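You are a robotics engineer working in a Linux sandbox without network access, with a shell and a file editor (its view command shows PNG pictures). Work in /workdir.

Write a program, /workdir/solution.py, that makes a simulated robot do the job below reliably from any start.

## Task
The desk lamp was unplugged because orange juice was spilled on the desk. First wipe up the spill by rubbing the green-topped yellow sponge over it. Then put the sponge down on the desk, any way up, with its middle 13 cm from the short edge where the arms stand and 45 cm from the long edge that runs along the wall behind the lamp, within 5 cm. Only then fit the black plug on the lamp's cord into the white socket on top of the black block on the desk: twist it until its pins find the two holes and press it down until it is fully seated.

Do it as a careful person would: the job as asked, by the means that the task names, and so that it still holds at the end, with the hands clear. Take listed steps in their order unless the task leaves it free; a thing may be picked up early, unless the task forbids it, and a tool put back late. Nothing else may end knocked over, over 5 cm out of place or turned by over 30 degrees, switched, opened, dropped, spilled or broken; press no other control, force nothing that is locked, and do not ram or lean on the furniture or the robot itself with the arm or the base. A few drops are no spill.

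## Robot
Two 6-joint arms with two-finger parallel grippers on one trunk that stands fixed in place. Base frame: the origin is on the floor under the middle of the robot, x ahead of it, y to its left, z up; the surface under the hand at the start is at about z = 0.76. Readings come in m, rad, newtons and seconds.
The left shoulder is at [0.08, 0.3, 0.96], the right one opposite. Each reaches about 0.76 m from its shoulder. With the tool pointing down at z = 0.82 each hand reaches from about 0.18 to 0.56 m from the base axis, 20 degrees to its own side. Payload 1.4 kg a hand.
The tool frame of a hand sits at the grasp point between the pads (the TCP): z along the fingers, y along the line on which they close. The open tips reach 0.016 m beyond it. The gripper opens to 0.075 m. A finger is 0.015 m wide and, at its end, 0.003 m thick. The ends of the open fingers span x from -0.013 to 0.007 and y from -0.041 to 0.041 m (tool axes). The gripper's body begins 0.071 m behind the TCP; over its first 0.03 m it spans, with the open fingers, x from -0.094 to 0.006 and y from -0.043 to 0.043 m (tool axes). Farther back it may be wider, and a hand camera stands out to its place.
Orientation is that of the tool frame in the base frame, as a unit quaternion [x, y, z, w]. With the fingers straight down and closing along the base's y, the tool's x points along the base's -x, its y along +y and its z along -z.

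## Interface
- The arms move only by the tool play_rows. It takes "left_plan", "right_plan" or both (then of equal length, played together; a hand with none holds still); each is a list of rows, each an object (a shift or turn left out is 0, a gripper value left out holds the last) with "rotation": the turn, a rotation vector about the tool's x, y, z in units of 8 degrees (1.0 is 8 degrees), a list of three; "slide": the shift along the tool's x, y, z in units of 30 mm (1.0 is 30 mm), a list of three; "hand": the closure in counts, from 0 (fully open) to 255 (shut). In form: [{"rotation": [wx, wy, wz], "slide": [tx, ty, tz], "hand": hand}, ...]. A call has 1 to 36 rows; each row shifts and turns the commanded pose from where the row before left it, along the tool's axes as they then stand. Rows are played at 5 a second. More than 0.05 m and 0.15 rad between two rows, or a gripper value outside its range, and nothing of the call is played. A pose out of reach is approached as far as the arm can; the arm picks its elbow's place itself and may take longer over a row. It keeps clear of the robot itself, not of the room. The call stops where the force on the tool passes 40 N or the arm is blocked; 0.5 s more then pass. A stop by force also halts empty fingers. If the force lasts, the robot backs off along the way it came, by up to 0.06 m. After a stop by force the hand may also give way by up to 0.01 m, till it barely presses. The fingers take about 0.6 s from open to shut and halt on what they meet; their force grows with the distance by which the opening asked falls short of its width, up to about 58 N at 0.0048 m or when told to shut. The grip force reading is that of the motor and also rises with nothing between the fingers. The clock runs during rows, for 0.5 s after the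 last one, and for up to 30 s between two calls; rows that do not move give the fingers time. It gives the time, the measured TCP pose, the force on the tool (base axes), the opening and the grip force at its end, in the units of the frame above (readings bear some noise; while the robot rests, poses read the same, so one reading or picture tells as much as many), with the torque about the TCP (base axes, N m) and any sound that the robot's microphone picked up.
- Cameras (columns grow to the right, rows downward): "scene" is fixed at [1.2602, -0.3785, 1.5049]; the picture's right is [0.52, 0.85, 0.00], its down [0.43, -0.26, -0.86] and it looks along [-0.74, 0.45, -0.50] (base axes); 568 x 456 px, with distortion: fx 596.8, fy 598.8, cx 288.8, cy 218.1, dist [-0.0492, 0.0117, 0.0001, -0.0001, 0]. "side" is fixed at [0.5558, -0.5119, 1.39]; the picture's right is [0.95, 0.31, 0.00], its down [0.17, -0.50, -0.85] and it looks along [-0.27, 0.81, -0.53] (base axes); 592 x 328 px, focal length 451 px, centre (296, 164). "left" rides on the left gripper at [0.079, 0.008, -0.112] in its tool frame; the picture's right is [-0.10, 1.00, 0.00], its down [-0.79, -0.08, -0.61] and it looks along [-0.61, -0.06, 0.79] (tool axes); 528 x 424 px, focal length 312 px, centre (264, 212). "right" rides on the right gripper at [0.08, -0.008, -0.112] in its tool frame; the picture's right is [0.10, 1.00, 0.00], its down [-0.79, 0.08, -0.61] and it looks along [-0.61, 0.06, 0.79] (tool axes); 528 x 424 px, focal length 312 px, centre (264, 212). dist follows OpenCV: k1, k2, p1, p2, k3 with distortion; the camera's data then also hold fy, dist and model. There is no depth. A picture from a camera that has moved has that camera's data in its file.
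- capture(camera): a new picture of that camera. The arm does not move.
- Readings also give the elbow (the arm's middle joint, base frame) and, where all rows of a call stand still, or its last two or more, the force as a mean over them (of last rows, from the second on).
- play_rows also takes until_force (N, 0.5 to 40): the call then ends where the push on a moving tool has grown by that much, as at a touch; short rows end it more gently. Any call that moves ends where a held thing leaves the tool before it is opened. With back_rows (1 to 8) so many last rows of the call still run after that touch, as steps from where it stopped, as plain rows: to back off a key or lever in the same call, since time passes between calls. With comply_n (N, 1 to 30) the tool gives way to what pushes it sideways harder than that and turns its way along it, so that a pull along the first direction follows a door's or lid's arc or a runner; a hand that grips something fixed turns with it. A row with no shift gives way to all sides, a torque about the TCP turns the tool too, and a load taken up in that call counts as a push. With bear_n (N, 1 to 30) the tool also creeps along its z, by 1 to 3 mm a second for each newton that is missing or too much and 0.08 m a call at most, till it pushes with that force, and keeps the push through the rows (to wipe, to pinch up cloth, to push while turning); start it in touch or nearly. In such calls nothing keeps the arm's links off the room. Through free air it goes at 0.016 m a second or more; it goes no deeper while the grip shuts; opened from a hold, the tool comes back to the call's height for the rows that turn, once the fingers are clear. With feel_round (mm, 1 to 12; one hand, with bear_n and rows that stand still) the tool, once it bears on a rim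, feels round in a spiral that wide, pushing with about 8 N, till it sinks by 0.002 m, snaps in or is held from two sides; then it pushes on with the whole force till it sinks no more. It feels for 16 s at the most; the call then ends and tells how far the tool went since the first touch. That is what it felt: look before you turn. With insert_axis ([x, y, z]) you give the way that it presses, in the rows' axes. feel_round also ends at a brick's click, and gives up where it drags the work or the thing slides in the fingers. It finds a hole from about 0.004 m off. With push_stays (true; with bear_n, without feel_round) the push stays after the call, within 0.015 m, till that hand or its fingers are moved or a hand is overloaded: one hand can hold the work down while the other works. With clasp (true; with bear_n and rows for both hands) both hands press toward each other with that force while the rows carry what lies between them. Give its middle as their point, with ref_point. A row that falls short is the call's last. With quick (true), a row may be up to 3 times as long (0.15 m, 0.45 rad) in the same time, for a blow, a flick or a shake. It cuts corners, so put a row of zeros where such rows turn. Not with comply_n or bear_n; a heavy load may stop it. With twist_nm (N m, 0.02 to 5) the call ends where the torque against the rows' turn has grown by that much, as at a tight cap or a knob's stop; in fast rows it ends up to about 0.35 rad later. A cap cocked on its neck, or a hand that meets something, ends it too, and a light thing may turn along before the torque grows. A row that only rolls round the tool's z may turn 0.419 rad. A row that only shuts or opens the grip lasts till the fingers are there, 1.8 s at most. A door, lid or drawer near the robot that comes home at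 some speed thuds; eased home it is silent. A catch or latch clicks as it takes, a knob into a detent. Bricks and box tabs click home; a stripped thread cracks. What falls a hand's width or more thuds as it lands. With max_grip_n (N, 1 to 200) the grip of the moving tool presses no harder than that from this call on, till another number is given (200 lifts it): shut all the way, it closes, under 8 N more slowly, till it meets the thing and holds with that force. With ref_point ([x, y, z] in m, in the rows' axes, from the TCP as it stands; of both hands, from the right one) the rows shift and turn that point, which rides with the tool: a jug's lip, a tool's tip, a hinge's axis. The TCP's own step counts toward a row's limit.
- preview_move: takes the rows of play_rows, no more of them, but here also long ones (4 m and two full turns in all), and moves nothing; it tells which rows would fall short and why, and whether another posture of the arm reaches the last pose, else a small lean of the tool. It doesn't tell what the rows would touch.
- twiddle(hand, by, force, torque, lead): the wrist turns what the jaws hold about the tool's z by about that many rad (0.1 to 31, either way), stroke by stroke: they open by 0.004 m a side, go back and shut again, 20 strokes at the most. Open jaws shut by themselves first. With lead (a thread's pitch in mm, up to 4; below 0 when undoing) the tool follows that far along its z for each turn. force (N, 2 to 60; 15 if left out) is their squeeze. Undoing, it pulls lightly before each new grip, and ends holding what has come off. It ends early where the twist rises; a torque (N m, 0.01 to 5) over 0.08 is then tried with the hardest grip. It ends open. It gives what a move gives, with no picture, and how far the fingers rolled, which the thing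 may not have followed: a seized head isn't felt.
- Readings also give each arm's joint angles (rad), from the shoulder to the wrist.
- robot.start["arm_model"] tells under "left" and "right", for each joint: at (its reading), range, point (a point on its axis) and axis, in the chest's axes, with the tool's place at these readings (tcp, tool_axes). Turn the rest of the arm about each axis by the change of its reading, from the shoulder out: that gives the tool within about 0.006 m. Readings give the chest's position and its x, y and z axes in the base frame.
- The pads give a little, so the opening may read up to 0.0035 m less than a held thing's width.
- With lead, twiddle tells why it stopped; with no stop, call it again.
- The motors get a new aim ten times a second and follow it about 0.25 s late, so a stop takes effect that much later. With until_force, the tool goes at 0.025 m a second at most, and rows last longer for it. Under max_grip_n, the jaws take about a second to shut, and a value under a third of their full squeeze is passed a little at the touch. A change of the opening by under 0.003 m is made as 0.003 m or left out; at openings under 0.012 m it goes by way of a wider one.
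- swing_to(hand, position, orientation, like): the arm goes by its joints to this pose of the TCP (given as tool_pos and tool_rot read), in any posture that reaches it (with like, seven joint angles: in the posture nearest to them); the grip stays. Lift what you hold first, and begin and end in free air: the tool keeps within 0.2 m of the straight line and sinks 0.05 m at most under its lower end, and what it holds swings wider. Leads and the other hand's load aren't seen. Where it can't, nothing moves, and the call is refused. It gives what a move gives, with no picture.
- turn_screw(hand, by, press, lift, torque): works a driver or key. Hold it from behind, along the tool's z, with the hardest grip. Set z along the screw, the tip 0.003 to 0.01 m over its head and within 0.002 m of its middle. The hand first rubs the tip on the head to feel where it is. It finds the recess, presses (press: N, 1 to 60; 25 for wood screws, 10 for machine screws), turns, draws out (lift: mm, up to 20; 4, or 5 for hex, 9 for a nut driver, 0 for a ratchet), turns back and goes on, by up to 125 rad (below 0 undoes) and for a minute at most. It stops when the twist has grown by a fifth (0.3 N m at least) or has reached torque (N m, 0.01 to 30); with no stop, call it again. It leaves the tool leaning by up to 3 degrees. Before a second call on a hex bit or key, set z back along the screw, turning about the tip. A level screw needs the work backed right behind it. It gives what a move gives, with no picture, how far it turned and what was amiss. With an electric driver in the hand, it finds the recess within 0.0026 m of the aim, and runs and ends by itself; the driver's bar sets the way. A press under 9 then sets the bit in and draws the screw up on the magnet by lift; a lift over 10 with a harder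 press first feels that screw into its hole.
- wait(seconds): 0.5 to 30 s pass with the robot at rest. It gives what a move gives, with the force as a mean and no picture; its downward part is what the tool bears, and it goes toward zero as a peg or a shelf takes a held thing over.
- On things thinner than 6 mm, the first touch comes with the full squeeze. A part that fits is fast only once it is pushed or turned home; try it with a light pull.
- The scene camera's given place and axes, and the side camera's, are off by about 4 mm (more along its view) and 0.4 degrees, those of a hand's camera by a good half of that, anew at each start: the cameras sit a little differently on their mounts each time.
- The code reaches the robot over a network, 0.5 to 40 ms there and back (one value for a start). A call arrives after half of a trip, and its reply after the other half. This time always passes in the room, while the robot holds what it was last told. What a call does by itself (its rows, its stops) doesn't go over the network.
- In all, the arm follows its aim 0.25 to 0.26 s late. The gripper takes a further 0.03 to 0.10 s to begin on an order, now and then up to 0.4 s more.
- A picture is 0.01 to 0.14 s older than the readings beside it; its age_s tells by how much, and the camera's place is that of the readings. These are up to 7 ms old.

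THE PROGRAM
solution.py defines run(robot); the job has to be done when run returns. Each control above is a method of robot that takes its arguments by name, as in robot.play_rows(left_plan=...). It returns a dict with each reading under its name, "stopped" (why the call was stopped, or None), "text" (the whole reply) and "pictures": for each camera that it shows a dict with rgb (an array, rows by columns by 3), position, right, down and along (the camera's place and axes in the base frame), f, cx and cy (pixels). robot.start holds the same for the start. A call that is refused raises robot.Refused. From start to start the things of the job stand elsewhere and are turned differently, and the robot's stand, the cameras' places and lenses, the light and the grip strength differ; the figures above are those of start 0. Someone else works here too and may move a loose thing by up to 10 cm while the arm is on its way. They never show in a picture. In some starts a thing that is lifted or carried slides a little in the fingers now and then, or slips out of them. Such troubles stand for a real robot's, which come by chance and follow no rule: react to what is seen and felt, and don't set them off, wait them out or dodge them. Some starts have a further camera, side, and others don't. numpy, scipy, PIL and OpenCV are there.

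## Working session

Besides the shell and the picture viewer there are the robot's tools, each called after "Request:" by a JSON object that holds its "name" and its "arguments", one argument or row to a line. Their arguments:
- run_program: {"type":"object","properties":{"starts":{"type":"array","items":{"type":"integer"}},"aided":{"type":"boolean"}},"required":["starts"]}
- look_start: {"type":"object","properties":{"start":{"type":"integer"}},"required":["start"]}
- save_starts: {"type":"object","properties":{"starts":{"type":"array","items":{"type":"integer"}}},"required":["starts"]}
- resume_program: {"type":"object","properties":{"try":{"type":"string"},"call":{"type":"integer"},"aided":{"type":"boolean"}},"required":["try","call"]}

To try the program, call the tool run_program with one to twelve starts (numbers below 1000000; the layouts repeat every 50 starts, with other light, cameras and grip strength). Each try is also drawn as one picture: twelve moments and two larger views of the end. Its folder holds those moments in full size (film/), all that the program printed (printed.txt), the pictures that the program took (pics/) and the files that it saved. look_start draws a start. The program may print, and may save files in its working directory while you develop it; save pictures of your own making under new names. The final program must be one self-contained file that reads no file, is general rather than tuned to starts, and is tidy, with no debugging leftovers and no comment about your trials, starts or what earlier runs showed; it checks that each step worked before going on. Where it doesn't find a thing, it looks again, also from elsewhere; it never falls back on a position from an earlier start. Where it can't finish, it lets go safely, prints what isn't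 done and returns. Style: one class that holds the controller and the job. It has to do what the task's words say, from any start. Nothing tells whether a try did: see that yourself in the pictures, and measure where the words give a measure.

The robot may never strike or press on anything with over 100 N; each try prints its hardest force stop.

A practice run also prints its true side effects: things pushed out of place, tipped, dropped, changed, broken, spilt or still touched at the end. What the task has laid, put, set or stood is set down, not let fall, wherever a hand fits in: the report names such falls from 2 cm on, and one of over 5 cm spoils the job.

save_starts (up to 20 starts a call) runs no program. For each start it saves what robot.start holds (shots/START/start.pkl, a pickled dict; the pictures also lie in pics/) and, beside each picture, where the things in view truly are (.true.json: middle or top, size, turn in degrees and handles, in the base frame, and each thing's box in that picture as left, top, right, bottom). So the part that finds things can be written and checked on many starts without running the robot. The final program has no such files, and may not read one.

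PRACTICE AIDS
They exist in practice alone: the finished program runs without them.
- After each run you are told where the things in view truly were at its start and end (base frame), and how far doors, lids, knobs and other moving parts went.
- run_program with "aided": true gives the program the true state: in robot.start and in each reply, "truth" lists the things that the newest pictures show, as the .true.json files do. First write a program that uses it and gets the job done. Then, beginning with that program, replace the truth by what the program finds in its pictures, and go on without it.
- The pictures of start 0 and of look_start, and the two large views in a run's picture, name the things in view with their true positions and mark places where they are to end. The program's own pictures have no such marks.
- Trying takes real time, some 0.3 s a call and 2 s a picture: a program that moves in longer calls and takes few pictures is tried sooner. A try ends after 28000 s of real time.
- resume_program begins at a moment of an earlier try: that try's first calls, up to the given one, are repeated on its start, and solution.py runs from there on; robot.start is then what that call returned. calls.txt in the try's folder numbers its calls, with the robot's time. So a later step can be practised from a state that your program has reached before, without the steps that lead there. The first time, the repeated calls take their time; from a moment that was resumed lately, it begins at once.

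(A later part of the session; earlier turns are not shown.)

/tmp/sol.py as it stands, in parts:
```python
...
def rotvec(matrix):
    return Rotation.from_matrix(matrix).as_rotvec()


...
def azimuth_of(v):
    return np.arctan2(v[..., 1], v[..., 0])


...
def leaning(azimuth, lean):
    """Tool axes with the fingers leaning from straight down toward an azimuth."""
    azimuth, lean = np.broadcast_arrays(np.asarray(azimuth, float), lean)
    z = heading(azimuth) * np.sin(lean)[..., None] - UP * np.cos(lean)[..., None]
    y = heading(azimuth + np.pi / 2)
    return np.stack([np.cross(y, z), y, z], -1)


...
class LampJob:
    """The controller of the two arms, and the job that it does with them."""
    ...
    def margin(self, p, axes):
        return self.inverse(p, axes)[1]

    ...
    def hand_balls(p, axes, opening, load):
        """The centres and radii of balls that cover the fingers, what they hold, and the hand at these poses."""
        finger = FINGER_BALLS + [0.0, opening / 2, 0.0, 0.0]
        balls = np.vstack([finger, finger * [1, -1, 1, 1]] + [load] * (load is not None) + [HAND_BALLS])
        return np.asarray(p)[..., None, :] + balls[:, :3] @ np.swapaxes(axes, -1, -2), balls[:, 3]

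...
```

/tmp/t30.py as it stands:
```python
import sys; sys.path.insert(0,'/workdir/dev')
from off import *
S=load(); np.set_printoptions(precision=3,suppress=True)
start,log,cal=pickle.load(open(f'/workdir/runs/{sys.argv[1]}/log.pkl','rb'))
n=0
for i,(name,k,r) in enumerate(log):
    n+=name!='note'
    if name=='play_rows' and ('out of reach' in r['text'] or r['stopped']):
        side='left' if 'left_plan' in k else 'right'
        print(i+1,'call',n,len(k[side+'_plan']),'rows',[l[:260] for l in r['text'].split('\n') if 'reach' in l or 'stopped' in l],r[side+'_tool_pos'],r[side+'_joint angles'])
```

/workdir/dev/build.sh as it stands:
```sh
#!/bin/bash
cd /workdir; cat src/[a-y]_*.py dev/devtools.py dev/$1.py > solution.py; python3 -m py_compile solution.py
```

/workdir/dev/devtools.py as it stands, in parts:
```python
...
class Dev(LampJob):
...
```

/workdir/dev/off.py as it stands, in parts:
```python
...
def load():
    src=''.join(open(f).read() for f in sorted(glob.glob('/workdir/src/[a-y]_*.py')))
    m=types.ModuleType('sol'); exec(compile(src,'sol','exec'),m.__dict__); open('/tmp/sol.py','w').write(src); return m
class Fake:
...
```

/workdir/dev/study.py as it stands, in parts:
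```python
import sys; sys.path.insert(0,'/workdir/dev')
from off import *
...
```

```bash
cd /workdir && python3 dev/rep.py 035 1 5 | grep -v '!' | cut -c1-150; python3 /tmp/t30.py 035_start1 | cut -c1-330 | head -6; python3 /tmp/t30.py 035_start5 | cut -c1-330| head -4
```

```text
== 1
 19 sponge [340.3 265.6 775.5] 23 ([0.346, 0.269, 0.776])
 46 plug [553.8 248.0 777.8] tilt 7 pins 147 match 0.82 sure 0.23 n5 ([0.557, 0.251, 0.789], -30.0, 8)
 55 juice 43.6 cm2 [343.3 170.7 760.0]
 63 took sponge p [337.8 262.8 784.0] az 23 lean 25 F [-1.2, 0.3, 2.6] w 0.0418 ([0.347, 0.267, 0.776])
 68 wiped False p [297.7 138.6 784.7] az -22 lean 24 F [-1.2, -0.2, 5.8] w 0.0401 ([0.308, 0.14, 0.776])
 76 sponge [301.5 134.6 775.5] -19 ([0.309, 0.14, 0.776])
 86 took sponge p [299.8 136.4 787.1] az -19 lean 25 F [-1.0, 0.4, 3.6] w 0.0414 ([0.309, 0.138, 0.776])
 88 wiped False p [293.3 142.6 788.8] az -22 lean 23 F [-2.3, 0.6, 4.3] w 0.038 ([0.303, 0.144, 0.777])
 96 sponge [295.8 138.8 775.5] 158 ([0.303, 0.144, 0.776])
110 sponge [295.6 138.4 775.5] 158 ([0.303, 0.144, 0.776])
125 sponge [296.2 140.1 775.5] 158 ([0.303, 0.144, 0.776])
139 sponge [295.6 138.3 775.5] 158 ([0.303, 0.144, 0.776])
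153 sponge [295.2 138.5 775.5] 157 ([0.303, 0.144, 0.776])
168 sponge [295.9 139.1 775.5] -22 ([0.303, 0.144, 0.776])

== 5
 19 sponge [376.6 212.4 775.5] 1 ([0.38, 0.21, 0.776])
 46 plug [603.6 182.7 777.5] tilt 1 pins 65 match 0.84 sure 0.01 n5 ([0.604, 0.177, 0.789], 103.0, 1)
 55 juice 43.5 cm2 [398.0 125.5 760.0]
 63 took sponge p [374.7 212.6 784.4] az 1 lean 25 F [-2.7, 0.4, 1.5] w 0.0418 ([0.38, 0.209, 0.776])
 71 wiped True p [395.0 96.7 779.7] az -24 lean 23 F [-2.1, 6.1, 7.0] w 0.0367 ([0.402, 0.097, 0.776])
 75 put goal [384.8 -50.0 775.5] p [382.7 -44.7 786.9] az -47 lean 24 F [-4.6, 4.0, 4.2] w 0.0367 ([0.385, -0.049, 0.777])
 83 sponge [385.2 -49.2 775.5] 133 ([0.384, -0.049, 0.776])
 91 juice 2.2 cm2 [290.4 206.0 760.0]
102 took sponge p [384.7 -49.5 785.2] az -47 lean 26 F [-3.6, 2.8, 2.2] w 0.041 ([0.384, -0.051, 0.776])
106 wiped False p [268.2 179.8 800.7] az -20 lean 25 F [1.9, -2.4, -1.6] w 0.0371 ([0.27, 0.178, 0.791])
114 sponge [263.6 179.5 775.5] 162 ([0.268, 0.179, 0.776])
122 juice 0.0 cm2 
138 sponge [263.7 180.1 775.5] -18 ([0.268, 0.179, 0.776])
144 sponge [264.2 179.7 775.5] -18 ([0.268, 0.179, 0.776])
158 sponge [264.1 180.7 775.5] 162 ([0.268, 0.179, 0.776])
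172 sponge [263.9 179.6 775.5] -18 ([0.268, 0.179, 0.776])
186 sponge [264.0 180.3 775.5] -18 ([0.268, 0.179, 0.776])

68 call 68 13 rows ["left hand out of reach, approached as far as the arm can: row 1 (row 1: the arm would meet the robot's body; short by 0.01 m and 0.035 rad)"] [0.3035, 0.1375, 0.7859] [0.62, 0.201, 0.0, 2.505, 0.002, 1.684, 0.222]
69 call 69 2 rows ["left hand out of reach, approached as far as the arm can: row 1 (row 1: the arm would meet the robot's body; short by 0.004 m and 0.017 rad)"] [0.3036, 0.1376, 0.7858] [0.618, 0.201, 0.0, 2.506, 0.0, 1.684, 0.222]
88 call 88 4 rows ["left hand out of reach, approached as far as the arm can: row 3 (row 3: the arm would meet the robot's body; short by 0.006 m and 0.017 rad)"] [0.2992, 0.1415, 0.7899] [0.616, 0.18, 0.0, 2.498, 0.052, 1.679, 0.211]
89 call 89 2 rows ["left hand out of reach, approached as far as the arm can: row 1 (row 1: the arm would meet the robot's body; short by 0.003 m and 0.017 rad)"] [0.2993, 0.1414, 0.7896] [0.616, 0.182, 0.0, 2.499, 0.051, 1.679, 0.211]
102 call 102 6 rows ["left hand out of reach, approached as far as the arm can: row 4 (row 4: the arm would meet the robot's body; short by 0.004 m and 0.0 rad)"] [0.2967, 0.1406, 0.7959] [0.627, 0.138, 0.0, 2.524, 0.044, 1.689, 0.223]
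117 call 117 6 rows ["left hand out of reach, approached as far as the arm can: row 4 (row 4: the arm would meet the robot's body; short by 0.004 m and 0.0 rad)"] [0.2979, 0.1412, 0.7971] [0.623, 0.133, 0.0, 2.524, 0.045, 1.689, 0.223]
105 call 105 1 rows ["left hand out of reach, approached as far as the arm can: row 1 (row 1: the arm would meet the robot's body; short by 0.006 m and 0.0 rad)"] [0.2692, 0.175, 0.8018] [0.548, -0.037, 0.0, 2.674, 0.065, 1.613, 0.106]
106 call 106 4 rows ["left hand out of reach, approached as far as the arm can: row 1 (row 1: the arm would meet the robot's body; short by 0.006 m and 0.0 rad)"] [0.2692, 0.175, 0.8018] [0.548, -0.037, 0.0, 2.674, 0.065, 1.613, 0.106]
130 call 130 6 rows ["left hand out of reach, approached as far as the arm can: row 3 (row 3: the arm would meet the robot's body; short by 0.004 m and 0.0 rad)"] [0.2595, 0.1761, 0.8046] [0.574, -0.084, 0.0, 2.704, 0.086, 1.644, 0.171]
140 call 140 2 rows ["left hand out of reach, approached as far as the arm can: row 1 (row 1: the arm would meet the robot's body; short by 0.026 m and 0.0 rad)"] [0.2393, 0.1871, 0.9016] [0.576, -0.452, 0.0, 2.501, 0.656, 1.63, 0.159]
```

```bash
cd /workdir && cat > dev/e16.py <<'EOF'
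def run(robot):
    d=Dev(robot); out=[]
    def rows_of(poses):
        rows,(p,axes)=[],d.aim[d.side]
        for p1,a1 in poses:
            rows.append({"slide":(axes.T@(p1-p)/0.03).tolist(),"rotation":(rotvec(axes.T@a1)/np.radians(8)).tolist()}); p,axes=p1,a1
        return rows
    first=True
    for y,z,lean,az in product((0.3,0.14,-0.02),(0.785,0.84,0.92),(0,25,50),(-80,-40,0,40)):
        A=leaning(np.radians(az),np.radians(lean)); xs=np.arange(0.44,0.12,-0.01)
        P=np.c_[xs,np.full(len(xs),y),np.full(len(xs),z)]; ok=d.margin(P,A)>0.03
        if ok.sum()<8: continue
        P=P[ok]
        r=robot.preview_move(left_plan=rows_of([(p,A) for p in P]))
        if first: print(r['text'][:900]); first=False
        out.append((P,A,r['text']))
    pickle.dump((robot.start['chest position'],out),open('prev.pkl','wb'))
EOF
bash dev/build.sh e16
```

```text
(no output)
```

Request:
{"name": "run_program", "arguments": {
  "starts": [1],
  "aided": true
}}

```text
start 1: the program ran to its end; ended at 4 s after 108 calls; force stops 0; side effects: sponge was laid on the spill, not wiped over it; picture: runs/036_start1/film.png
truly, at the start (base frame, m): sponge middle [0.346, 0.269, 0.776]; desk middle [1.135, -0.18, 0.38], turned 0.0 degrees; lamp plug middle [0.557, 0.251, 0.789], turned -30.0 degrees; desk socket middle [0.53, 0.38, 0.794], turned 0.0 degrees; coin middle [0.465, -0.14, 0.761], turned 50.0 degrees; coin middle [0.43, -0.185, 0.761], turned 150.0 degrees; coin middle [0.515, -0.125, 0.761], turned 100.0 degrees; magnifying glass middle [0.35, -0.26, 0.769], turned 12.0 degrees; coin middle [0.5, -0.18, 0.761], turned 0.0 degrees; note checker middle [0.63, 0.07, 0.804], turned 0.0 degrees
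truly, at the end (base frame, m): sponge middle [0.346, 0.269, 0.776]; desk middle [1.135, -0.18, 0.38], turned 0.0 degrees; lamp plug middle [0.557, 0.251, 0.789], turned -30.0 degrees; desk socket middle [0.53, 0.38, 0.794], turned 0.0 degrees; coin middle [0.465, -0.14, 0.761], turned 50.0 degrees; coin middle [0.43, -0.185, 0.761], turned 150.0 degrees; coin middle [0.515, -0.125, 0.761], turned 100.0 degrees; magnifying glass middle [0.35, -0.26, 0.769], turned 12.0 degrees; coin middle [0.5, -0.18, 0.761], turned 0.0 degrees; note checker middle [0.63, 0.07, 0.804], turned 0.0 degrees
left hand would fall short: row 23, 24, 25, 26, 27, 28, 29, 30, 31, 32 (row 23: the arm would meet the robot's body; short by 0.008 m and 0.0 rad; no clear posture reaches the last pose from here)
```

```bash
cd /workdir && cat > /tmp/t36.py <<'EOF'
import sys,re; sys.path.insert(0,'/workdir/dev')
from off import *
S=load(); np.set_printoptions(precision=3,suppress=True)
chest,out=pickle.load(open('/workdir/runs/036_start1/prev.pkl','rb')); print(chest)
d=S.LampJob(Fake(1)); D=[]
for P,A,t in out:
    m=re.search(r"\(row (\d+): the arm would meet the robot's (\w+)",t)
    lean=np.degrees(np.arccos(np.clip(-A[2,2],-1,1))); az=np.degrees(S.azimuth_of(A[:,1]))-90
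    if not m: print('y%.2f z%.2f l%.0f a%.0f'%(P[0,1],P[0,2],lean,az),'free to %.2f'%P[-1,0],'' if 'fall short' not in t else t[t.index('('):][:50],end=' | '); continue
    p=P[int(m[1])-1]
    if int(m[1])==1: continue
    c,r=d.hand_balls(p,A,0.075,None); k=(c[:,0]-r).argmin(); w=p-A@S.WRIST_TO_TCP
    D.append((p,A)); print('\ny%.2f z%.2f l%.0f a%.0f'%(p[1],p[2],lean,az),'x %.2f'%p[0],'ball',k,c[k]-[r[k],0,0],'wrist',w,end=' ')
pickle.dump(D,open('/tmp/body.pkl','wb'))
EOF
python3 /tmp/t36.py | cut -c1-110 | head -90
```

```text
[-0.0002, -0.0001, 0.9602]

y0.30 z0.79 l0 a-80 x 0.22 ball 12 [0.157 0.283 0.847] wrist [0.228 0.257 0.951] 
y0.30 z0.79 l0 a-40 x 0.20 ball 28 [0.11  0.339 0.897] wrist [0.234 0.272 0.951] 
y0.30 z0.79 l0 a0 x 0.19 ball 28 [0.091 0.285 0.897] wrist [0.234 0.3   0.951] 
y0.30 z0.79 l0 a40 x 0.20 ball 29 [0.11  0.261 0.897] wrist [0.234 0.328 0.951] 
y0.30 z0.79 l25 a-80 x 0.22 ball 12 [0.152 0.31  0.845] wrist [0.215 0.33  0.954] 
y0.30 z0.79 l25 a-40 x 0.27 ball 28 [0.149 0.365 0.853] wrist [0.247 0.32  0.954] 
y0.30 z0.79 l25 a0 x 0.30 ball 28 [0.161 0.285 0.853] wrist [0.27  0.3   0.954] 
y0.30 z0.79 l25 a40 x 0.28 ball 29 [0.159 0.235 0.853] wrist [0.257 0.28  0.954] y0.30 z0.79 l50 a-80 free to 
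y0.30 z0.79 l50 a-40 x 0.28 ball 28 [0.146 0.376 0.796] wrist [0.204 0.364 0.926] y0.30 z0.79 l50 a0 free to 0
y0.30 z0.79 l50 a40 x 0.29 ball 29 [0.156 0.224 0.796] wrist [0.214 0.236 0.926] 
y0.30 z0.84 l0 a-80 x 0.20 ball 12 [0.137 0.283 0.902] wrist [0.208 0.257 1.006] 
y0.30 z0.84 l0 a-40 x 0.19 ball 28 [0.1   0.339 0.952] wrist [0.224 0.272 1.006] 
y0.30 z0.84 l0 a0 x 0.22 ball 28 [0.121 0.285 0.952] wrist [0.264 0.3   1.006] 
y0.30 z0.84 l0 a40 x 0.19 ball 29 [0.1   0.261 0.952] wrist [0.224 0.328 1.006] 
y0.30 z0.84 l25 a-80 x 0.21 ball 12 [0.142 0.31  0.9  ] wrist [0.205 0.33  1.009] 
y0.30 z0.84 l25 a-40 x 0.20 ball 28 [0.079 0.365 0.908] wrist [0.177 0.32  1.009] 
y0.30 z0.84 l25 a0 x 0.25 ball 28 [0.111 0.285 0.908] wrist [0.22  0.3   1.009] 
y0.30 z0.84 l25 a40 x 0.20 ball 29 [0.079 0.235 0.908] wrist [0.177 0.28  1.009] y0.30 z0.84 l50 a-80 free to 
y0.30 z0.84 l50 a-40 x 0.28 ball 28 [0.146 0.376 0.851] wrist [0.204 0.364 0.981] 
y0.30 z0.84 l50 a0 x 0.32 ball 28 [0.163 0.285 0.851] wrist [0.221 0.3   0.981] 
y0.30 z0.84 l50 a40 x 0.29 ball 29 [0.156 0.224 0.851] wrist [0.214 0.236 0.981] 
y0.30 z0.92 l0 a-80 x 0.18 ball 12 [0.117 0.283 0.982] wrist [0.188 0.257 1.086] 
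y0.30 z0.92 l0 a-40 x 0.15 ball 28 [0.06  0.339 1.032] wrist [0.184 0.272 1.086] 
y0.30 z0.92 l0 a0 x 0.19 ball 28 [0.091 0.285 1.032] wrist [0.234 0.3   1.086] 
y0.30 z0.92 l0 a40 x 0.15 ball 29 [0.06  0.261 1.032] wrist [0.184 0.328 1.086] 
y0.30 z0.92 l25 a-80 x 0.19 ball 12 [0.122 0.31  0.98 ] wrist [0.185 0.33  1.089] 
y0.30 z0.92 l25 a-40 x 0.17 ball 28 [0.049 0.365 0.988] wrist [0.147 0.32  1.089] 
y0.30 z0.92 l25 a0 x 0.26 ball 28 [0.121 0.285 0.988] wrist [0.23  0.3   1.089] 
y0.30 z0.92 l25 a40 x 0.17 ball 29 [0.049 0.235 0.988] wrist [0.147 0.28  1.089] y0.30 z0.92 l50 a-80 free to 
y0.30 z0.92 l50 a-40 x 0.19 ball 28 [0.056 0.376 0.931] wrist [0.114 0.364 1.061] 
y0.30 z0.92 l50 a0 x 0.28 ball 28 [0.123 0.285 0.931] wrist [0.181 0.3   1.061] 
y0.30 z0.92 l50 a40 x 0.20 ball 29 [0.066 0.224 0.931] wrist [0.124 0.236 1.061] y0.14 z0.79 l0 a-80 free to 0
y0.14 z0.79 l0 a0 x 0.16 ball 28 [0.061 0.125 0.897] wrist [0.204 0.14  0.951] 
y0.14 z0.79 l0 a40 x 0.20 ball 29 [0.11  0.101 0.897] wrist [0.234 0.168 0.951] 
y0.14 z0.79 l25 a-80 x 0.22 ball 12 [0.152 0.15  0.845] wrist [0.215 0.17  0.954] 
y0.14 z0.79 l25 a-40 x 0.27 ball 28 [0.149 0.205 0.853] wrist [0.247 0.16  0.954] 
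y0.14 z0.79 l25 a0 x 0.30 ball 28 [0.161 0.125 0.853] wrist [0.27  0.14  0.954] 
y0.14 z0.79 l25 a40 x 0.28 ball 29 [0.159 0.075 0.853] wrist [0.257 0.12  0.954] 
y0.14 z0.79 l50 a-80 x 0.23 ball 12 [0.158 0.173 0.831] wrist [0.213 0.238 0.926] 
y0.14 z0.79 l50 a-40 x 0.28 ball 28 [0.146 0.216 0.796] wrist [0.204 0.204 0.926] 
y0.14 z0.79 l50 a0 x 0.32 ball 28 [0.163 0.125 0.796] wrist [0.221 0.14  0.926] y0.14 z0.79 l50 a40 free to 0.
y0.14 z0.84 l0 a40 x 0.19 ball 29 [0.1   0.101 0.952] wrist [0.224 0.168 1.006] 
y0.14 z0.84 l25 a-80 x 0.21 ball 12 [0.142 0.15  0.9  ] wrist [0.205 0.17  1.009] 
y0.14 z0.84 l25 a-40 x 0.20 ball 28 [0.079 0.205 0.908] wrist [0.177 0.16  1.009] y0.14 z0.84 l25 a0 free to 0
y0.14 z0.84 l50 a-80 x 0.21 ball 12 [0.138 0.173 0.886] wrist [0.193 0.238 0.981] 
y0.14 z0.84 l50 a-40 x 0.28 ball 28 [0.146 0.216 0.851] wrist [0.204 0.204 0.981] 
y0.14 z0.84 l50 a0 x 0.32 ball 28 [0.163 0.125 0.851] wrist [0.221 0.14  0.981] y0.14 z0.84 l50 a40 free to 0.
y0.14 z0.92 l25 a-40 x 0.16 ball 28 [0.039 0.205 0.988] wrist [0.137 0.16  1.089] y0.14 z0.92 l25 a0 free to 0
y0.14 z0.92 l50 a-80 x 0.14 ball 12 [0.068 0.173 0.966] wrist [0.123 0.238 1.061] 
y0.14 z0.92 l50 a-40 x 0.22 ball 28 [0.086 0.216 0.931] wrist [0.144 0.204 1.061] y0.14 z0.92 l50 a0 free to 0
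```

```bash
cd /workdir && ls src dev && wc -l src/*.py && cat src/a_head.py src/b_view.py src/m_arm.py
```

```text
dev:
base.py
build.sh
devtools.py
e1.py
e10.py
e11.py
e12.py
e13.py
e14.py
e15.py
e16.py
e2.py
e3.py
e4.py
e5.py
e6.py
e7.py
e8.py
e9.py
full.py
kin.py
last.sh
mont.py
off.py
rep.py
sheet.py
study.py
vis0.py

src:
a_head.py
b_view.py
c_socket.py
d_desk.py
e_plug.py
m_arm.py
n_look.py
o_room.py
p_sponge.py
q_plan.py
r_plug.py
s_fit.py
t_job.py
   97 src/a_head.py
  156 src/b_view.py
  141 src/c_socket.py
  109 src/d_desk.py
  301 src/e_plug.py
  250 src/m_arm.py
  112 src/n_look.py
   69 src/o_room.py
  149 src/p_sponge.py
   75 src/q_plan.py
  149 src/r_plug.py
  119 src/s_fit.py
   26 src/t_job.py
 1753 total
"""Wipe up the spill, put the sponge away, and plug the desk lamp in."""

from itertools import combinations, product
from types import SimpleNamespace as Record

import cv2
import numpy as np
from scipy.ndimage import gaussian_filter1d, maximum_filter1d, minimum_filter1d
from scipy.optimize import least_squares
from scipy.spatial.transform import Rotation

UP = np.array([0.0, 0.0, 1.0])
DESK_Z, SAFE_Z = 0.76, 0.9
GOAL_FROM_SHORT_EDGE, GOAL_FROM_LONG_EDGE = 0.13, 0.45

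# The arm: link lengths, and the grasp point as seen from the wrist's yaw axis.
SHOULDER_OUT, UPPER_ARM, FOREARM, FOREARM_KINK, WRIST_LINK = 0.02, 0.264, 0.2522, 0.2402, 0.074
WRIST_TO_TCP = np.array([0.044, 0.0, 0.1663])
WRIST_RADIUS = 0.07
SIDES = {"left": 1.0, "right": -1.0}
JOINTS = [0, 1, 3, 4, 5, 6]
JOINT_STIFFNESS = np.array([80.0, 80.0, 80.0, 10.0, 10.0, 10.0])

# The hand, in tool axes: the corners of a finger, with y counted outward from its pad.
FULL_OPENING = 0.075
FINGER = np.array([[0.006, 0.0, 0.016], [-0.004, 0.0, 0.016], [0.006, 0.003, 0.016], [-0.004, 0.003, 0.016],
                   [-0.094, 0.0, -0.071], [-0.094, 0.012, -0.071], [0.006, 0.0, -0.071],
                   [0.006, 0.023, -0.04], [0.006, 0.027, -0.062]])
FINGERTIPS = np.array([[0.0055, 0.04, 0.0155], [0.0055, -0.04, 0.0155]])
# Balls (x, y, z, radius) that cover a finger, and the rest of the hand with its camera.
FINGER_BALLS = np.array([[0.001, 0.0015, 0.012, 0.004], [0.0, 0.004, -0.008, 0.007], [-0.004, 0.009, -0.025, 0.01],
                         [-0.007, 0.012, -0.042, 0.013], [-0.008, 0.013, -0.062, 0.015], [-0.025, 0.003, -0.012, 0.005],
                         [-0.05, 0.005, -0.036, 0.007], [-0.085, 0.006, -0.068, 0.009]])
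HAND_BALLS = np.array([[x, y, -0.091, 0.021] for x in (-0.074, -0.044, -0.014) for y in (-0.028, 0.0, 0.028)]
                      + [[-0.044, 0.0, -0.13, 0.04], [-0.044, 0.0, -0.17, 0.045], [0.04, 0.0, -0.125, 0.016],
                         [0.079, -0.015, -0.112, 0.02], [0.079, 0.015, -0.112, 0.02]])
SPONGE_BALLS, PLUG_BALLS = np.array([[0.0, 0.0, 0.005, 0.03]]), np.array([[0.0, 0.0, 0.005, 0.05]])
PINCH_POINT = np.array([-0.002, 0.0, 0.005])
GAZE = np.array([-0.33, 0.0, 0.944])

# The things of the job, as made.
SPONGE_GRIP, APPROACH = 12.0, 0.04
WOOD_CHROMA = np.array([0.39, -0.48])
SPONGE_SIZE, SPONGE_ROUNDING = np.array([0.09, 0.06, 0.031]), 0.005
SOCKET_Z, SOCKET_RING, BLOCK_HALF = DESK_Z + 0.045, 0.025, 0.053
PLATE_HALF, PLATE_ROUNDING = 0.0425, 0.0035
WALL_BEHIND_SOCKET, BULKY_HEIGHT = 0.165, 0.092
# The plug's outline: distance from its face toward the cord, and radius.
PLUG_PROFILE = np.array([[0, 0], [0, 18], [12, 18], [21, 12.6], [35.5, 11.3], [39, 8.5], [40, 4.5], [40.1, 0]]) / 1000
PLUG_MIDDLE = 0.016
PIN_OFFSET, PIN_LENGTH, PIN_RADIUS = 0.0095, 0.019, 0.0023
PIN_CONTRASTS = np.array([[0.5, 1.2, 0.0], [0.5, 0.0, 0.0], [0.0, -0.1, 1.0]], np.float32)
# Where the pins are set down in turn: distance and direction from the holes, and a turn of the plug.
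SEARCH_PATTERN = ([(0.0, 0.0, turn) for turn in (0.0, 0.0, 0.16, -0.16)] + [(0.002, k * np.pi / 2, 0.0) for k in range(4)]
                  + [(0.0, 0.0, turn) for turn in (0.32, -0.32)] + [(0.0035, k * np.pi / 3, 0.0) for k in range(6)])
PRESSES = (15.0, 20.0, 26.0, 31.0, 35.0, 38.0)


class GiveUp(Exception):
    """A step of the job cannot be finished."""


def unit(v):
    v = np.asarray(v, float)
    return v / np.maximum(np.linalg.norm(v, axis=-1, keepdims=True), 1e-12)


def limited(v, length):
    return v * min(1.0, length / max(np.linalg.norm(v), 1e-12))


def rot(vector):
    return cv2.Rodrigues(np.asarray(vector, float))[0]


def rotvec(matrix):
    return Rotation.from_matrix(matrix).as_rotvec()


def heading(azimuth):
    return np.stack([np.cos(azimuth), np.sin(azimuth), np.zeros_like(azimuth, float)], -1)


def azimuth_of(v):
    return np.arctan2(v[..., 1], v[..., 0])


def wrap(angle, period=2 * np.pi):
    return (angle + period / 2) % period - period / 2


def leaning(azimuth, lean):
    """Tool axes with the fingers leaning from straight down toward an azimuth."""
    azimuth, lean = np.broadcast_arrays(np.asarray(azimuth, float), lean)
    z = heading(azimuth) * np.sin(lean)[..., None] - UP * np.cos(lean)[..., None]
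    y = heading(azimuth + np.pi / 2)
    return np.stack([np.cross(y, z), y, z], -1)


# -------------------------------------------------------------------- pictures

def chroma(rgb):
    """The logarithms of red and of blue over green."""
    return np.log((rgb[..., ::2] + 3) / (rgb[..., 1:2] + 3))


def white_balance(picture):
    """Gains that take a camera's colour cast out, judged by the wood that it shows."""
    pixels = np.asarray(picture["rgb"], np.float32)[::3, ::3].reshape(-1, 3)
    tints = chroma(pixels[(pixels[:, 1] > 60) & (pixels.max(1) < 245)])
    if len(tints) < 200:
        return np.ones(3, np.float32)
    warm = np.argsort(tints[:, 0] - tints[:, 1])[int(0.6 * len(tints)):int(0.9 * len(tints))]
    cast = np.clip(np.median(tints[warm], 0) - WOOD_CHROMA, -0.35, 0.35)
    red, blue = cast - np.clip(cast, -0.04, 0.04)
    return np.exp([-red, 0.0, -blue]).astype(np.float32)


def make_view(picture, gains):
    rgb = np.asarray(picture["rgb"], np.float32) * gains
    axes = Rotation.from_matrix(np.c_[picture["right"], picture["down"], picture["along"]]).as_matrix()
    return Record(rgb=rgb, p=np.array(picture["position"], float), axes=axes,
                  focal=np.array([picture["f"], picture.get("fy", picture["f"])]),
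                  centre=np.array([picture["cx"], picture["cy"]]) - 0.5,
                  lens=picture.get("dist", (0.0, 0.0)), clear=np.ones(rgb.shape[:2], np.float32))


def project(view, points):
    local = (np.asarray(points) - view.p) @ view.axes
    flat = local[..., :2] / np.maximum(local[..., 2:], 1e-3)
    square = np.minimum((flat * flat).sum(-1, keepdims=True), 1.0)
    return flat * (1 + square * (view.lens[0] + square * view.lens[1])) * view.focal + view.centre


def ray(view, pixels):
    flat = (np.asarray(pixels, float) - view.centre) / view.focal
    return unit(np.concatenate([flat, np.ones_like(flat[..., :1])], -1)) @ view.axes.T


def on_plane(view, pixels, z):
    way = ray(view, pixels)
    return view.p + way * (z - view.p[2]) / np.minimum(way[..., 2:], -1e-3)


def sample(image, pixels):
    """The image's values at these places; zero outside it."""
    flat = np.clip(pixels, -1e4, 1e4).astype(np.float32).reshape(-1, 2)
    padded = np.vstack([flat, np.zeros((512 - len(flat) % 512, 2), np.float32)]).reshape(-1, 512, 2)
    values = cv2.remap(image, padded, None, cv2.INTER_LINEAR)
    return values.reshape((-1,) + image.shape[2:])[:len(flat)].reshape(pixels.shape[:-1] + image.shape[2:])


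def level_grid(middle, half, cell, azimuth=0.0):
    """A level square of points; its rows run along the azimuth."""
    steps = np.arange(-round(half / cell), round(half / cell) + 1) * cell
    return (np.asarray(middle) + steps[:, None, None] * heading(azimuth)
            + steps[None, :, None] * heading(azimuth + np.pi / 2))


def seen_at(view, points):
    """The colours that a view shows at these points, and where it shows them at all."""
    pixels = project(view, points)
    return sample(view.rgb, pixels), sample(view.clear, pixels) > 0.99


def blur(image, sigma):
    return cv2.GaussianBlur(np.asarray(image, np.float32), (0, 0), sigma)


def ramp(x, low, high):
    return np.clip((x - low) / (high - low), 0.0, 1.0).astype(np.float32)


def ring_kernel(inner, outer):
    steps = np.arange(-int(outer), int(outer) + 1)
    radius = np.hypot(steps[:, None], steps[None, :])
    kernel = ((radius >= inner) & (radius <= outer)).astype(np.float32)
    return kernel / kernel.sum()


def mean_within(total, weight, inner, outer, prior):
    """Weighted means over a ring round each cell; they tend to a prior where little was seen."""
    kernel = ring_kernel(inner, outer)
    return (cv2.filter2D(total, -1, kernel) + 0.15 * prior) / (cv2.filter2D(weight, -1, kernel) + 0.15)


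def peaks(score, count, apart):
    """The cells of the highest separate peaks, best first."""
    score, found = score.astype(np.float32), []
    for _ in range(count):
        cell = np.unravel_index(score.argmax(), score.shape)
        found.append((cell, float(score[cell])))
        cv2.circle(score, (int(cell[1]), int(cell[0])), apart, -9.0, -1)
    return found


def greenness(rgb):
    return ramp((rgb[..., 1] + 4) / (np.maximum(rgb[..., 0], rgb[..., 2]) + 6), 1.02, 1.14)


def yellowness(rgb):
    return ramp((rgb[..., 1] + 3) / (rgb[..., 0] + 6), 0.7, 0.78) * ramp((rgb[..., 1] + 3) / (rgb[..., 2] + 6), 1.7, 2.1)


def whiteness(rgb):
    return ramp(rgb.min(-1) / (rgb.max(-1) + 4), 0.62, 0.75) * ramp(rgb.mean(-1), 90, 150)


def gather(views, points, measure):
    """The sum of a measure of colour over the views, and how many of them show each point."""
    total, weight = np.zeros((2,) + points.shape[:-1], np.float32)
    for view in views:
        rgb, seen = seen_at(view, points)
        total += measure(rgb) * seen
        weight += seen
    return total, weight


def sponge_candidates(views):
    """Where a green top of the sponge's size may be, best first."""
    cell = 0.004
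    points = level_grid([0.55, 0.0, DESK_Z + SPONGE_SIZE[2]], 0.6, cell)
    green, weight = gather(views, points, greenness)
    yellow, _ = gather(views, points, yellowness)
    score = (mean_within(green, weight, 0, 0.03 / cell, 0) - mean_within(green, weight, 0.055 / cell, 0.075 / cell, 0.3)
             + np.minimum(3 * mean_within(yellow, weight, 0.025 / cell, 0.06 / cell, 0), 0.3))
    return [(points[at], value) for at, value in peaks(score, 3, 15)]


def socket_candidates(views):
    """Where a white plate with a dark border may be, best first."""
    cell = 0.004
    points = level_grid([0.55, 0.0, SOCKET_Z], 0.6, cell)
    white, weight = gather(views, points, whiteness)
    dark, _ = gather(views, points, lambda rgb: ramp(rgb.max(-1), 90, 50))
    score = (mean_within(white, weight, 0, 0.036 / cell, 0) - mean_within(white, weight, 0.06 / cell, 0.08 / cell, 0.2)
             + np.minimum(mean_within(dark, weight, 0.048 / cell, 0.06 / cell, 0), 0.3))
    return [(points[at], value) for at, value in peaks(score, 4, 15)]


def finger_corners(opening):
    corners = FINGER + [0.0, opening / 2, 0.0]
    return corners, corners * [1, -1, 1]


def mask_hand(view, tool, opening, margin):
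    """Mark the part of a hand camera's picture that the hand itself covers."""
    covered = np.zeros(view.rgb.shape[:2], np.uint8)
    rail = np.array([[x, y, z] for x in (-0.094, 0.006) for y in (-0.07, 0.07) for z in (-0.06, -0.09)])
    for corners in finger_corners(opening) + (rail,):
        outline = cv2.convexHull(np.rint(project(view, tool[0] + corners @ tool[1].T)).astype(np.int32))
        cv2.fillConvexPoly(covered, outline, 1)
    view.clear = 1.0 - cv2.dilate(covered, np.ones((2 * margin + 1,) * 2, np.uint8)).astype(np.float32)


class LampJob:
    """The controller of the two arms, and the job that it does with them."""

    def __init__(self, robot):
        self.robot = robot
        self.state = robot.start
        self.side = "left"
        self.aim = {side: self.read_pose(side) for side in SIDES}
        pictures = robot.start["pictures"]
        self.gains = {name: white_balance(picture) for name, picture in pictures.items()}
        self.first_views = {name: make_view(picture, self.gains[name]) for name, picture in pictures.items()}
        self.mount = {}
        for side in SIDES:
            (p, axes), view = self.aim[side], self.first_views[side]
            self.mount[side] = axes.T @ (view.p - p), axes.T @ view.axes
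            mask_hand(view, (p, axes), self.state[side + "_grip_width"], 12)
        self.joint_error = np.zeros(6)
        self.camera_error = np.zeros(6)
        self.lead = np.zeros(6)
        self.views = []
        self.socket = None
        self.desk_azimuth = None
        self.corner = None
        self.bulky = None
        self.sponge = None
        self.plug = None

    # -------------------------------------------------------------- kinematics

    def shoulder(self, side=None):
        point = self.robot.start["arm_model"][side or self.side]["point"][0]
        return np.array([point[0], point[1], 0.0]) + self.robot.start["chest position"]

    def radial(self, p):
        return azimuth_of(p - self.shoulder())

    def forward(self, q):
        """The tool's position and axes at these joint angles."""
        mirror = SIDES[self.side]
        angles = np.array([q[1], q[1] + q[2] - FOREARM_KINK, q[1] + q[2] + q[3]])
        links = np.array([UPPER_ARM, FOREARM, WRIST_LINK])
        swing = rot(UP * -mirror * q[0])
        axes = (swing @ rot([0, angles[2], 0]) @ rot([-mirror * (q[4] - np.pi / 2), 0, 0])
                @ rot(UP * -mirror * q[5]))
        wrist = swing @ [SHOULDER_OUT + links @ np.sin(angles), 0, links @ np.cos(angles)]
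        return self.shoulder() + wrist + axes @ WRIST_TO_TCP, axes

    def inverse(self, p, axes):
        """Joint angles for tool poses, and how far (rad) they stay from the joints' limits."""
        mirror = SIDES[self.side]
        wrist = p - axes @ WRIST_TO_TCP - self.shoulder()
        swing = azimuth_of(wrist)
        out, across = heading(swing), heading(swing + np.pi / 2)
        x, z = axes[..., 0], axes[..., 2]
        sideways = np.clip((z * across).sum(-1), -1, 1)
        link = unit(z - sideways[..., None] * across)
        pitch = np.arctan2((link * out).sum(-1), link[..., 2]) % (2 * np.pi)
        r = (wrist * out).sum(-1) - SHOULDER_OUT - WRIST_LINK * np.sin(pitch)
        h = wrist[..., 2] - WRIST_LINK * np.cos(pitch)
        cosine = (r * r + h * h - UPPER_ARM ** 2 - FOREARM ** 2) / (2 * UPPER_ARM * FOREARM)
        bend = np.arccos(np.clip(cosine, -1, 1))
        upper = np.arctan2(r, h) - np.arctan2(FOREARM * np.sin(bend), UPPER_ARM + FOREARM * np.cos(bend))
        unrolled = np.cross(across, link)
        roll = np.arctan2((np.cross(unrolled, x) * z).sum(-1), (unrolled * x).sum(-1))
        elbow = bend + FOREARM_KINK
        q = np.stack([-mirror * swing, upper, elbow, pitch - upper - elbow,
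                      np.pi / 2 + mirror * np.arcsin(sideways), -mirror * roll], -1)
        limits = np.array(self.robot.start["arm_model"][self.side]["range"])[JOINTS]
        read = q - self.joint_error
        margin = np.minimum(read - limits[:, 0], limits[:, 1] - read).min(-1)
        return q, np.minimum(margin, np.where(cosine < 1, bend - 0.2, 0.8 - cosine))

    def margin(self, p, axes):
        return self.inverse(p, axes)[1]

    def read_pose(self, side=None):
        side = side or self.side
        return (np.array(self.state[side + "_tool_pos"]),
                Rotation.from_quat(self.state[side + "_tool_rot"]).as_matrix())

    def read_joints(self):
        return np.array(self.state[self.side + "_joint angles"])[JOINTS]

    def displaced(self, p, axes, q, change):
        """Where a pose that belongs to the joint angles q gets to when they change."""
        p0, axes0 = self.forward(q)
        p1, axes1 = self.forward(q + change)
        turn = axes1 @ axes0.T
        return p1 + turn @ (p - p0), turn @ axes

    def pose(self):
        """The calibrated pose of the tool."""
        return self.displaced(*self.read_pose(), self.read_joints(), self.joint_error)

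    def as_read(self, p, axes):
        """The pose that the readings show when the tool is truly at this one."""
        return self.displaced(p, axes, self.inverse(p, axes)[0], -self.joint_error)

    def opening(self):
        return self.state[self.side + "_grip_width"]

    def force(self):
        return np.array(self.state[self.side + "_wrist_force"])

    # ------------------------------------------------------------------ motion

    def play(self, poses, opening=None, **options):
        """Lead the commanded pose through these poses; tell whether all rows ran."""
        for first in range(0, len(poses), 36):
            part = poses[first:first + 36]
            rows, (p, axes) = [], self.aim[self.side]
            for p1, axes1 in part:
                rows.append({"slide": (axes.T @ (p1 - p) / 0.03).tolist(),
                             "rotation": (rotvec(axes.T @ axes1) / np.radians(8)).tolist()})
                if opening is not None:
                    rows[-1]["hand"] = int(round(255 * (1 - opening / FULL_OPENING)))
                p, axes = p1, axes1
            self.state = self.robot.play_rows(**{self.side + "_plan": rows}, **options)
            self.aim[self.side] = part[-1]
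            if self.state["stopped"] or "out of reach" in self.state["text"]:
                self.aim[self.side] = self.read_pose()
                return False
        return True

    @staticmethod
    def line(start, end, step=0.03, turn=0.12):
        """Poses along the straight way from one pose to another."""
        shift, twist = end[0] - start[0], rotvec(end[1] @ start[1].T)
        count = max(1, int(np.ceil(max(np.linalg.norm(shift) / step, np.linalg.norm(twist) / turn))))
        return [(start[0] + shift * k / count, rot(twist * k / count) @ start[1]) for k in range(1, count + 1)]

    def way(self, start, end, step):
        """The straight way, or the way by the joints where that leaves the arm's reach."""
        poses = self.line(start, end, step)
        q, margin = self.inverse(*map(np.array, zip(start, *poses)))
        if margin.min() > min(margin[0], margin[-1], 0.1) - 0.05:
            return poses
        corners = [self.forward(angles) for angles in np.linspace(q[0], q[-1], len(poses) + 3)[1:-1]]
        corners = [start] + corners + [end]
        return [pose for a, b in zip(corners, corners[1:]) for pose in self.line(a, b, step)]

    def move(self, p, axes=None, within=None, step=0.03, **options):
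        """Go to a pose; with a tolerance, aim off until the soft joints are there."""
        goal = self.as_read(np.asarray(p, float), self.pose()[1] if axes is None else axes)
        if not self.play(self.way(self.aim[self.side], goal, step), **options):
            return False
        return within is None or self.settle(goal, within)

    def settle(self, goal, within):
        for attempt in range(6):
            now, aim = self.read_pose(), self.aim[self.side]
            miss, twist = goal[0] - now[0], rotvec(goal[1] @ now[1].T)
            if np.linalg.norm(miss) < within:
                break
            gain = 1.0 if attempt == 0 else 0.8
            lead = limited(aim[0] + gain * miss - goal[0], 0.025)
            if not self.play(self.line(aim, (goal[0] + lead, rot(gain * twist) @ aim[1]))):
                return False
        return True

    def grip(self, opening, **options):
        self.play([self.aim[self.side]] * 2, opening, **options)

    def rest(self, rows=2):
        return self.play([self.aim[self.side]] * rows)

    def follow(self, corners, step, turn=0.12, **options):
        """Lead the commanded pose along straight lines through these poses."""
        corners = [self.aim[self.side]] + corners
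        return self.play([pose for a, b in zip(corners, corners[1:]) for pose in self.line(a, b, step, turn)], **options)

    def come_to(self, goal, via):
        """Come to a pose of the readings by way of these offsets, aiming off by the lead that the joints need."""
        aim = goal[0] + self.lead[:3], rot(self.lead[3:]) @ goal[1]
        return self.follow([(aim[0] + offset, aim[1]) for offset in via] + [aim, aim], 0.008)

    def learn_lead(self, goal, gain):
        """Add a share of the present miss to the lead: on the same way, the joints' friction leaves the same miss."""
        now = self.read_pose()
        lead = self.lead + gain * np.r_[goal[0] - now[0], rotvec(goal[1] @ now[1].T)]
        self.lead = np.r_[limited(lead[:3], 0.014), limited(lead[3:], 0.06)]

    def approach(self, p, axes, via, within):
        """Come to a pose again and again until the tool is there, or is held off."""
        goal, miss = self.as_read(p, axes), None
        for attempt in range(4):
            if not self.come_to(goal, via):
                return False
            before, miss = miss, goal[0] - self.read_pose()[0]
            if np.linalg.norm(miss) < within or attempt and np.linalg.norm(miss - before) < 0.3 * np.linalg.norm(before):
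                break
            self.learn_lead(goal, 0.7 if attempt else 0.9)
        return True

    def bearing(self, pose, point, force):
        """The pose to command so that, held at this pose, the soft joints put a force on a point of the tool."""
        q = self.inverse(*pose)[0]
        places = np.array([p + axes @ point for p, axes in map(self.forward, q + 1e-4 * np.eye(7, 6))])
        limits = np.array(self.robot.start["arm_model"][self.side]["range"])[JOINTS]
        aim = q + (places[:6] - places[6]) / 1e-4 @ force / JOINT_STIFFNESS
        return self.forward(np.clip(aim, limits[:, 0] + 0.03, limits[:, 1] - 0.03))

    def bear(self, point, force, rows=None, **options):
        """Build a force up, or let it down, on what the tool rests against."""
        ends = [self.inverse(*pose)[0] for pose in (self.aim[self.side], self.bearing(self.read_pose(), point, force))]
        rows = rows or 1 + int(abs(ends[1] - ends[0]).max() / 0.04)
        poses = [self.forward(q) for q in np.linspace(*ends, rows + 1)[1:]]
        scale = 3 if options.get("quick") else 1
        return self.follow(poses + poses[-1:], 0.048 * scale, 0.145 * scale, **options)

    def reachable(self, p, axes):
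        """The pose, leant outward as far as it takes for the arm to reach it."""
        across = heading(self.radial(p) + np.pi / 2)
        options = np.array([rot(-lean * across) @ axes for lean in np.arange(0.0, 0.7, 0.05)])
        return p, options[np.minimum(self.margin(p, options), 0.08).argmax()]

    def overpass(self, ends, height, load):
        """The corners above two poses between which the hand and its load pass the things on the desk."""
        def room(poses):
            return self.clearance(*map(np.array, zip(*poses)), self.opening(), sponge=load is not SPONGE_BALLS,
                                  plug=load is not PLUG_BALLS, load=load).min()

        for rise in np.arange(0.0, 0.1, 0.015):
            over = [self.reachable(np.r_[p[:2], max(p[2], height + rise)], axes) for p, axes in ends]
            if self.bulky is None or room(self.way(*over, 0.02)) > min(0.012, room(over) - 0.002):
                break
        return over

    def travel(self, p, axes, height=SAFE_Z, load=None, within=None, step=0.03, **options):
        """Go up, over and down to a pose, as low as this height and the things on the desk allow."""
        ends = [self.pose(), (p, axes)]
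        near = np.linalg.norm((p - ends[0][0])[:2]) < 0.02 and np.linalg.norm(rotvec(axes @ ends[0][1].T)) < 0.2
        over = [] if near else self.overpass(ends, height, load)
        for corner in [corner for corner, end in zip(over, ends) if corner[0][2] > end[0][2]] + ends[1:]:
            goal = self.as_read(*corner)
            self.play(self.way(self.aim[self.side], goal, step), **options)
            if self.state["stopped"] or np.linalg.norm(self.read_pose()[0] - goal[0]) > 0.04:
                return False
        return within is None or self.settle(goal, within)

    def let_go(self, opening=FULL_OPENING, back=None):
        """Stop pressing, open the fingers, draw them back, and rise."""
        self.bear(np.zeros(3), -UP)
        self.play([self.aim[self.side]] * 3, opening)
        p, axes = self.pose()
        back = p + (-APPROACH * axes[:, 2] if back is None else back)
        self.move(back, axes, step=0.012)
        self.move(np.r_[back[:2], max(back[2], SAFE_Z)], axes)
```

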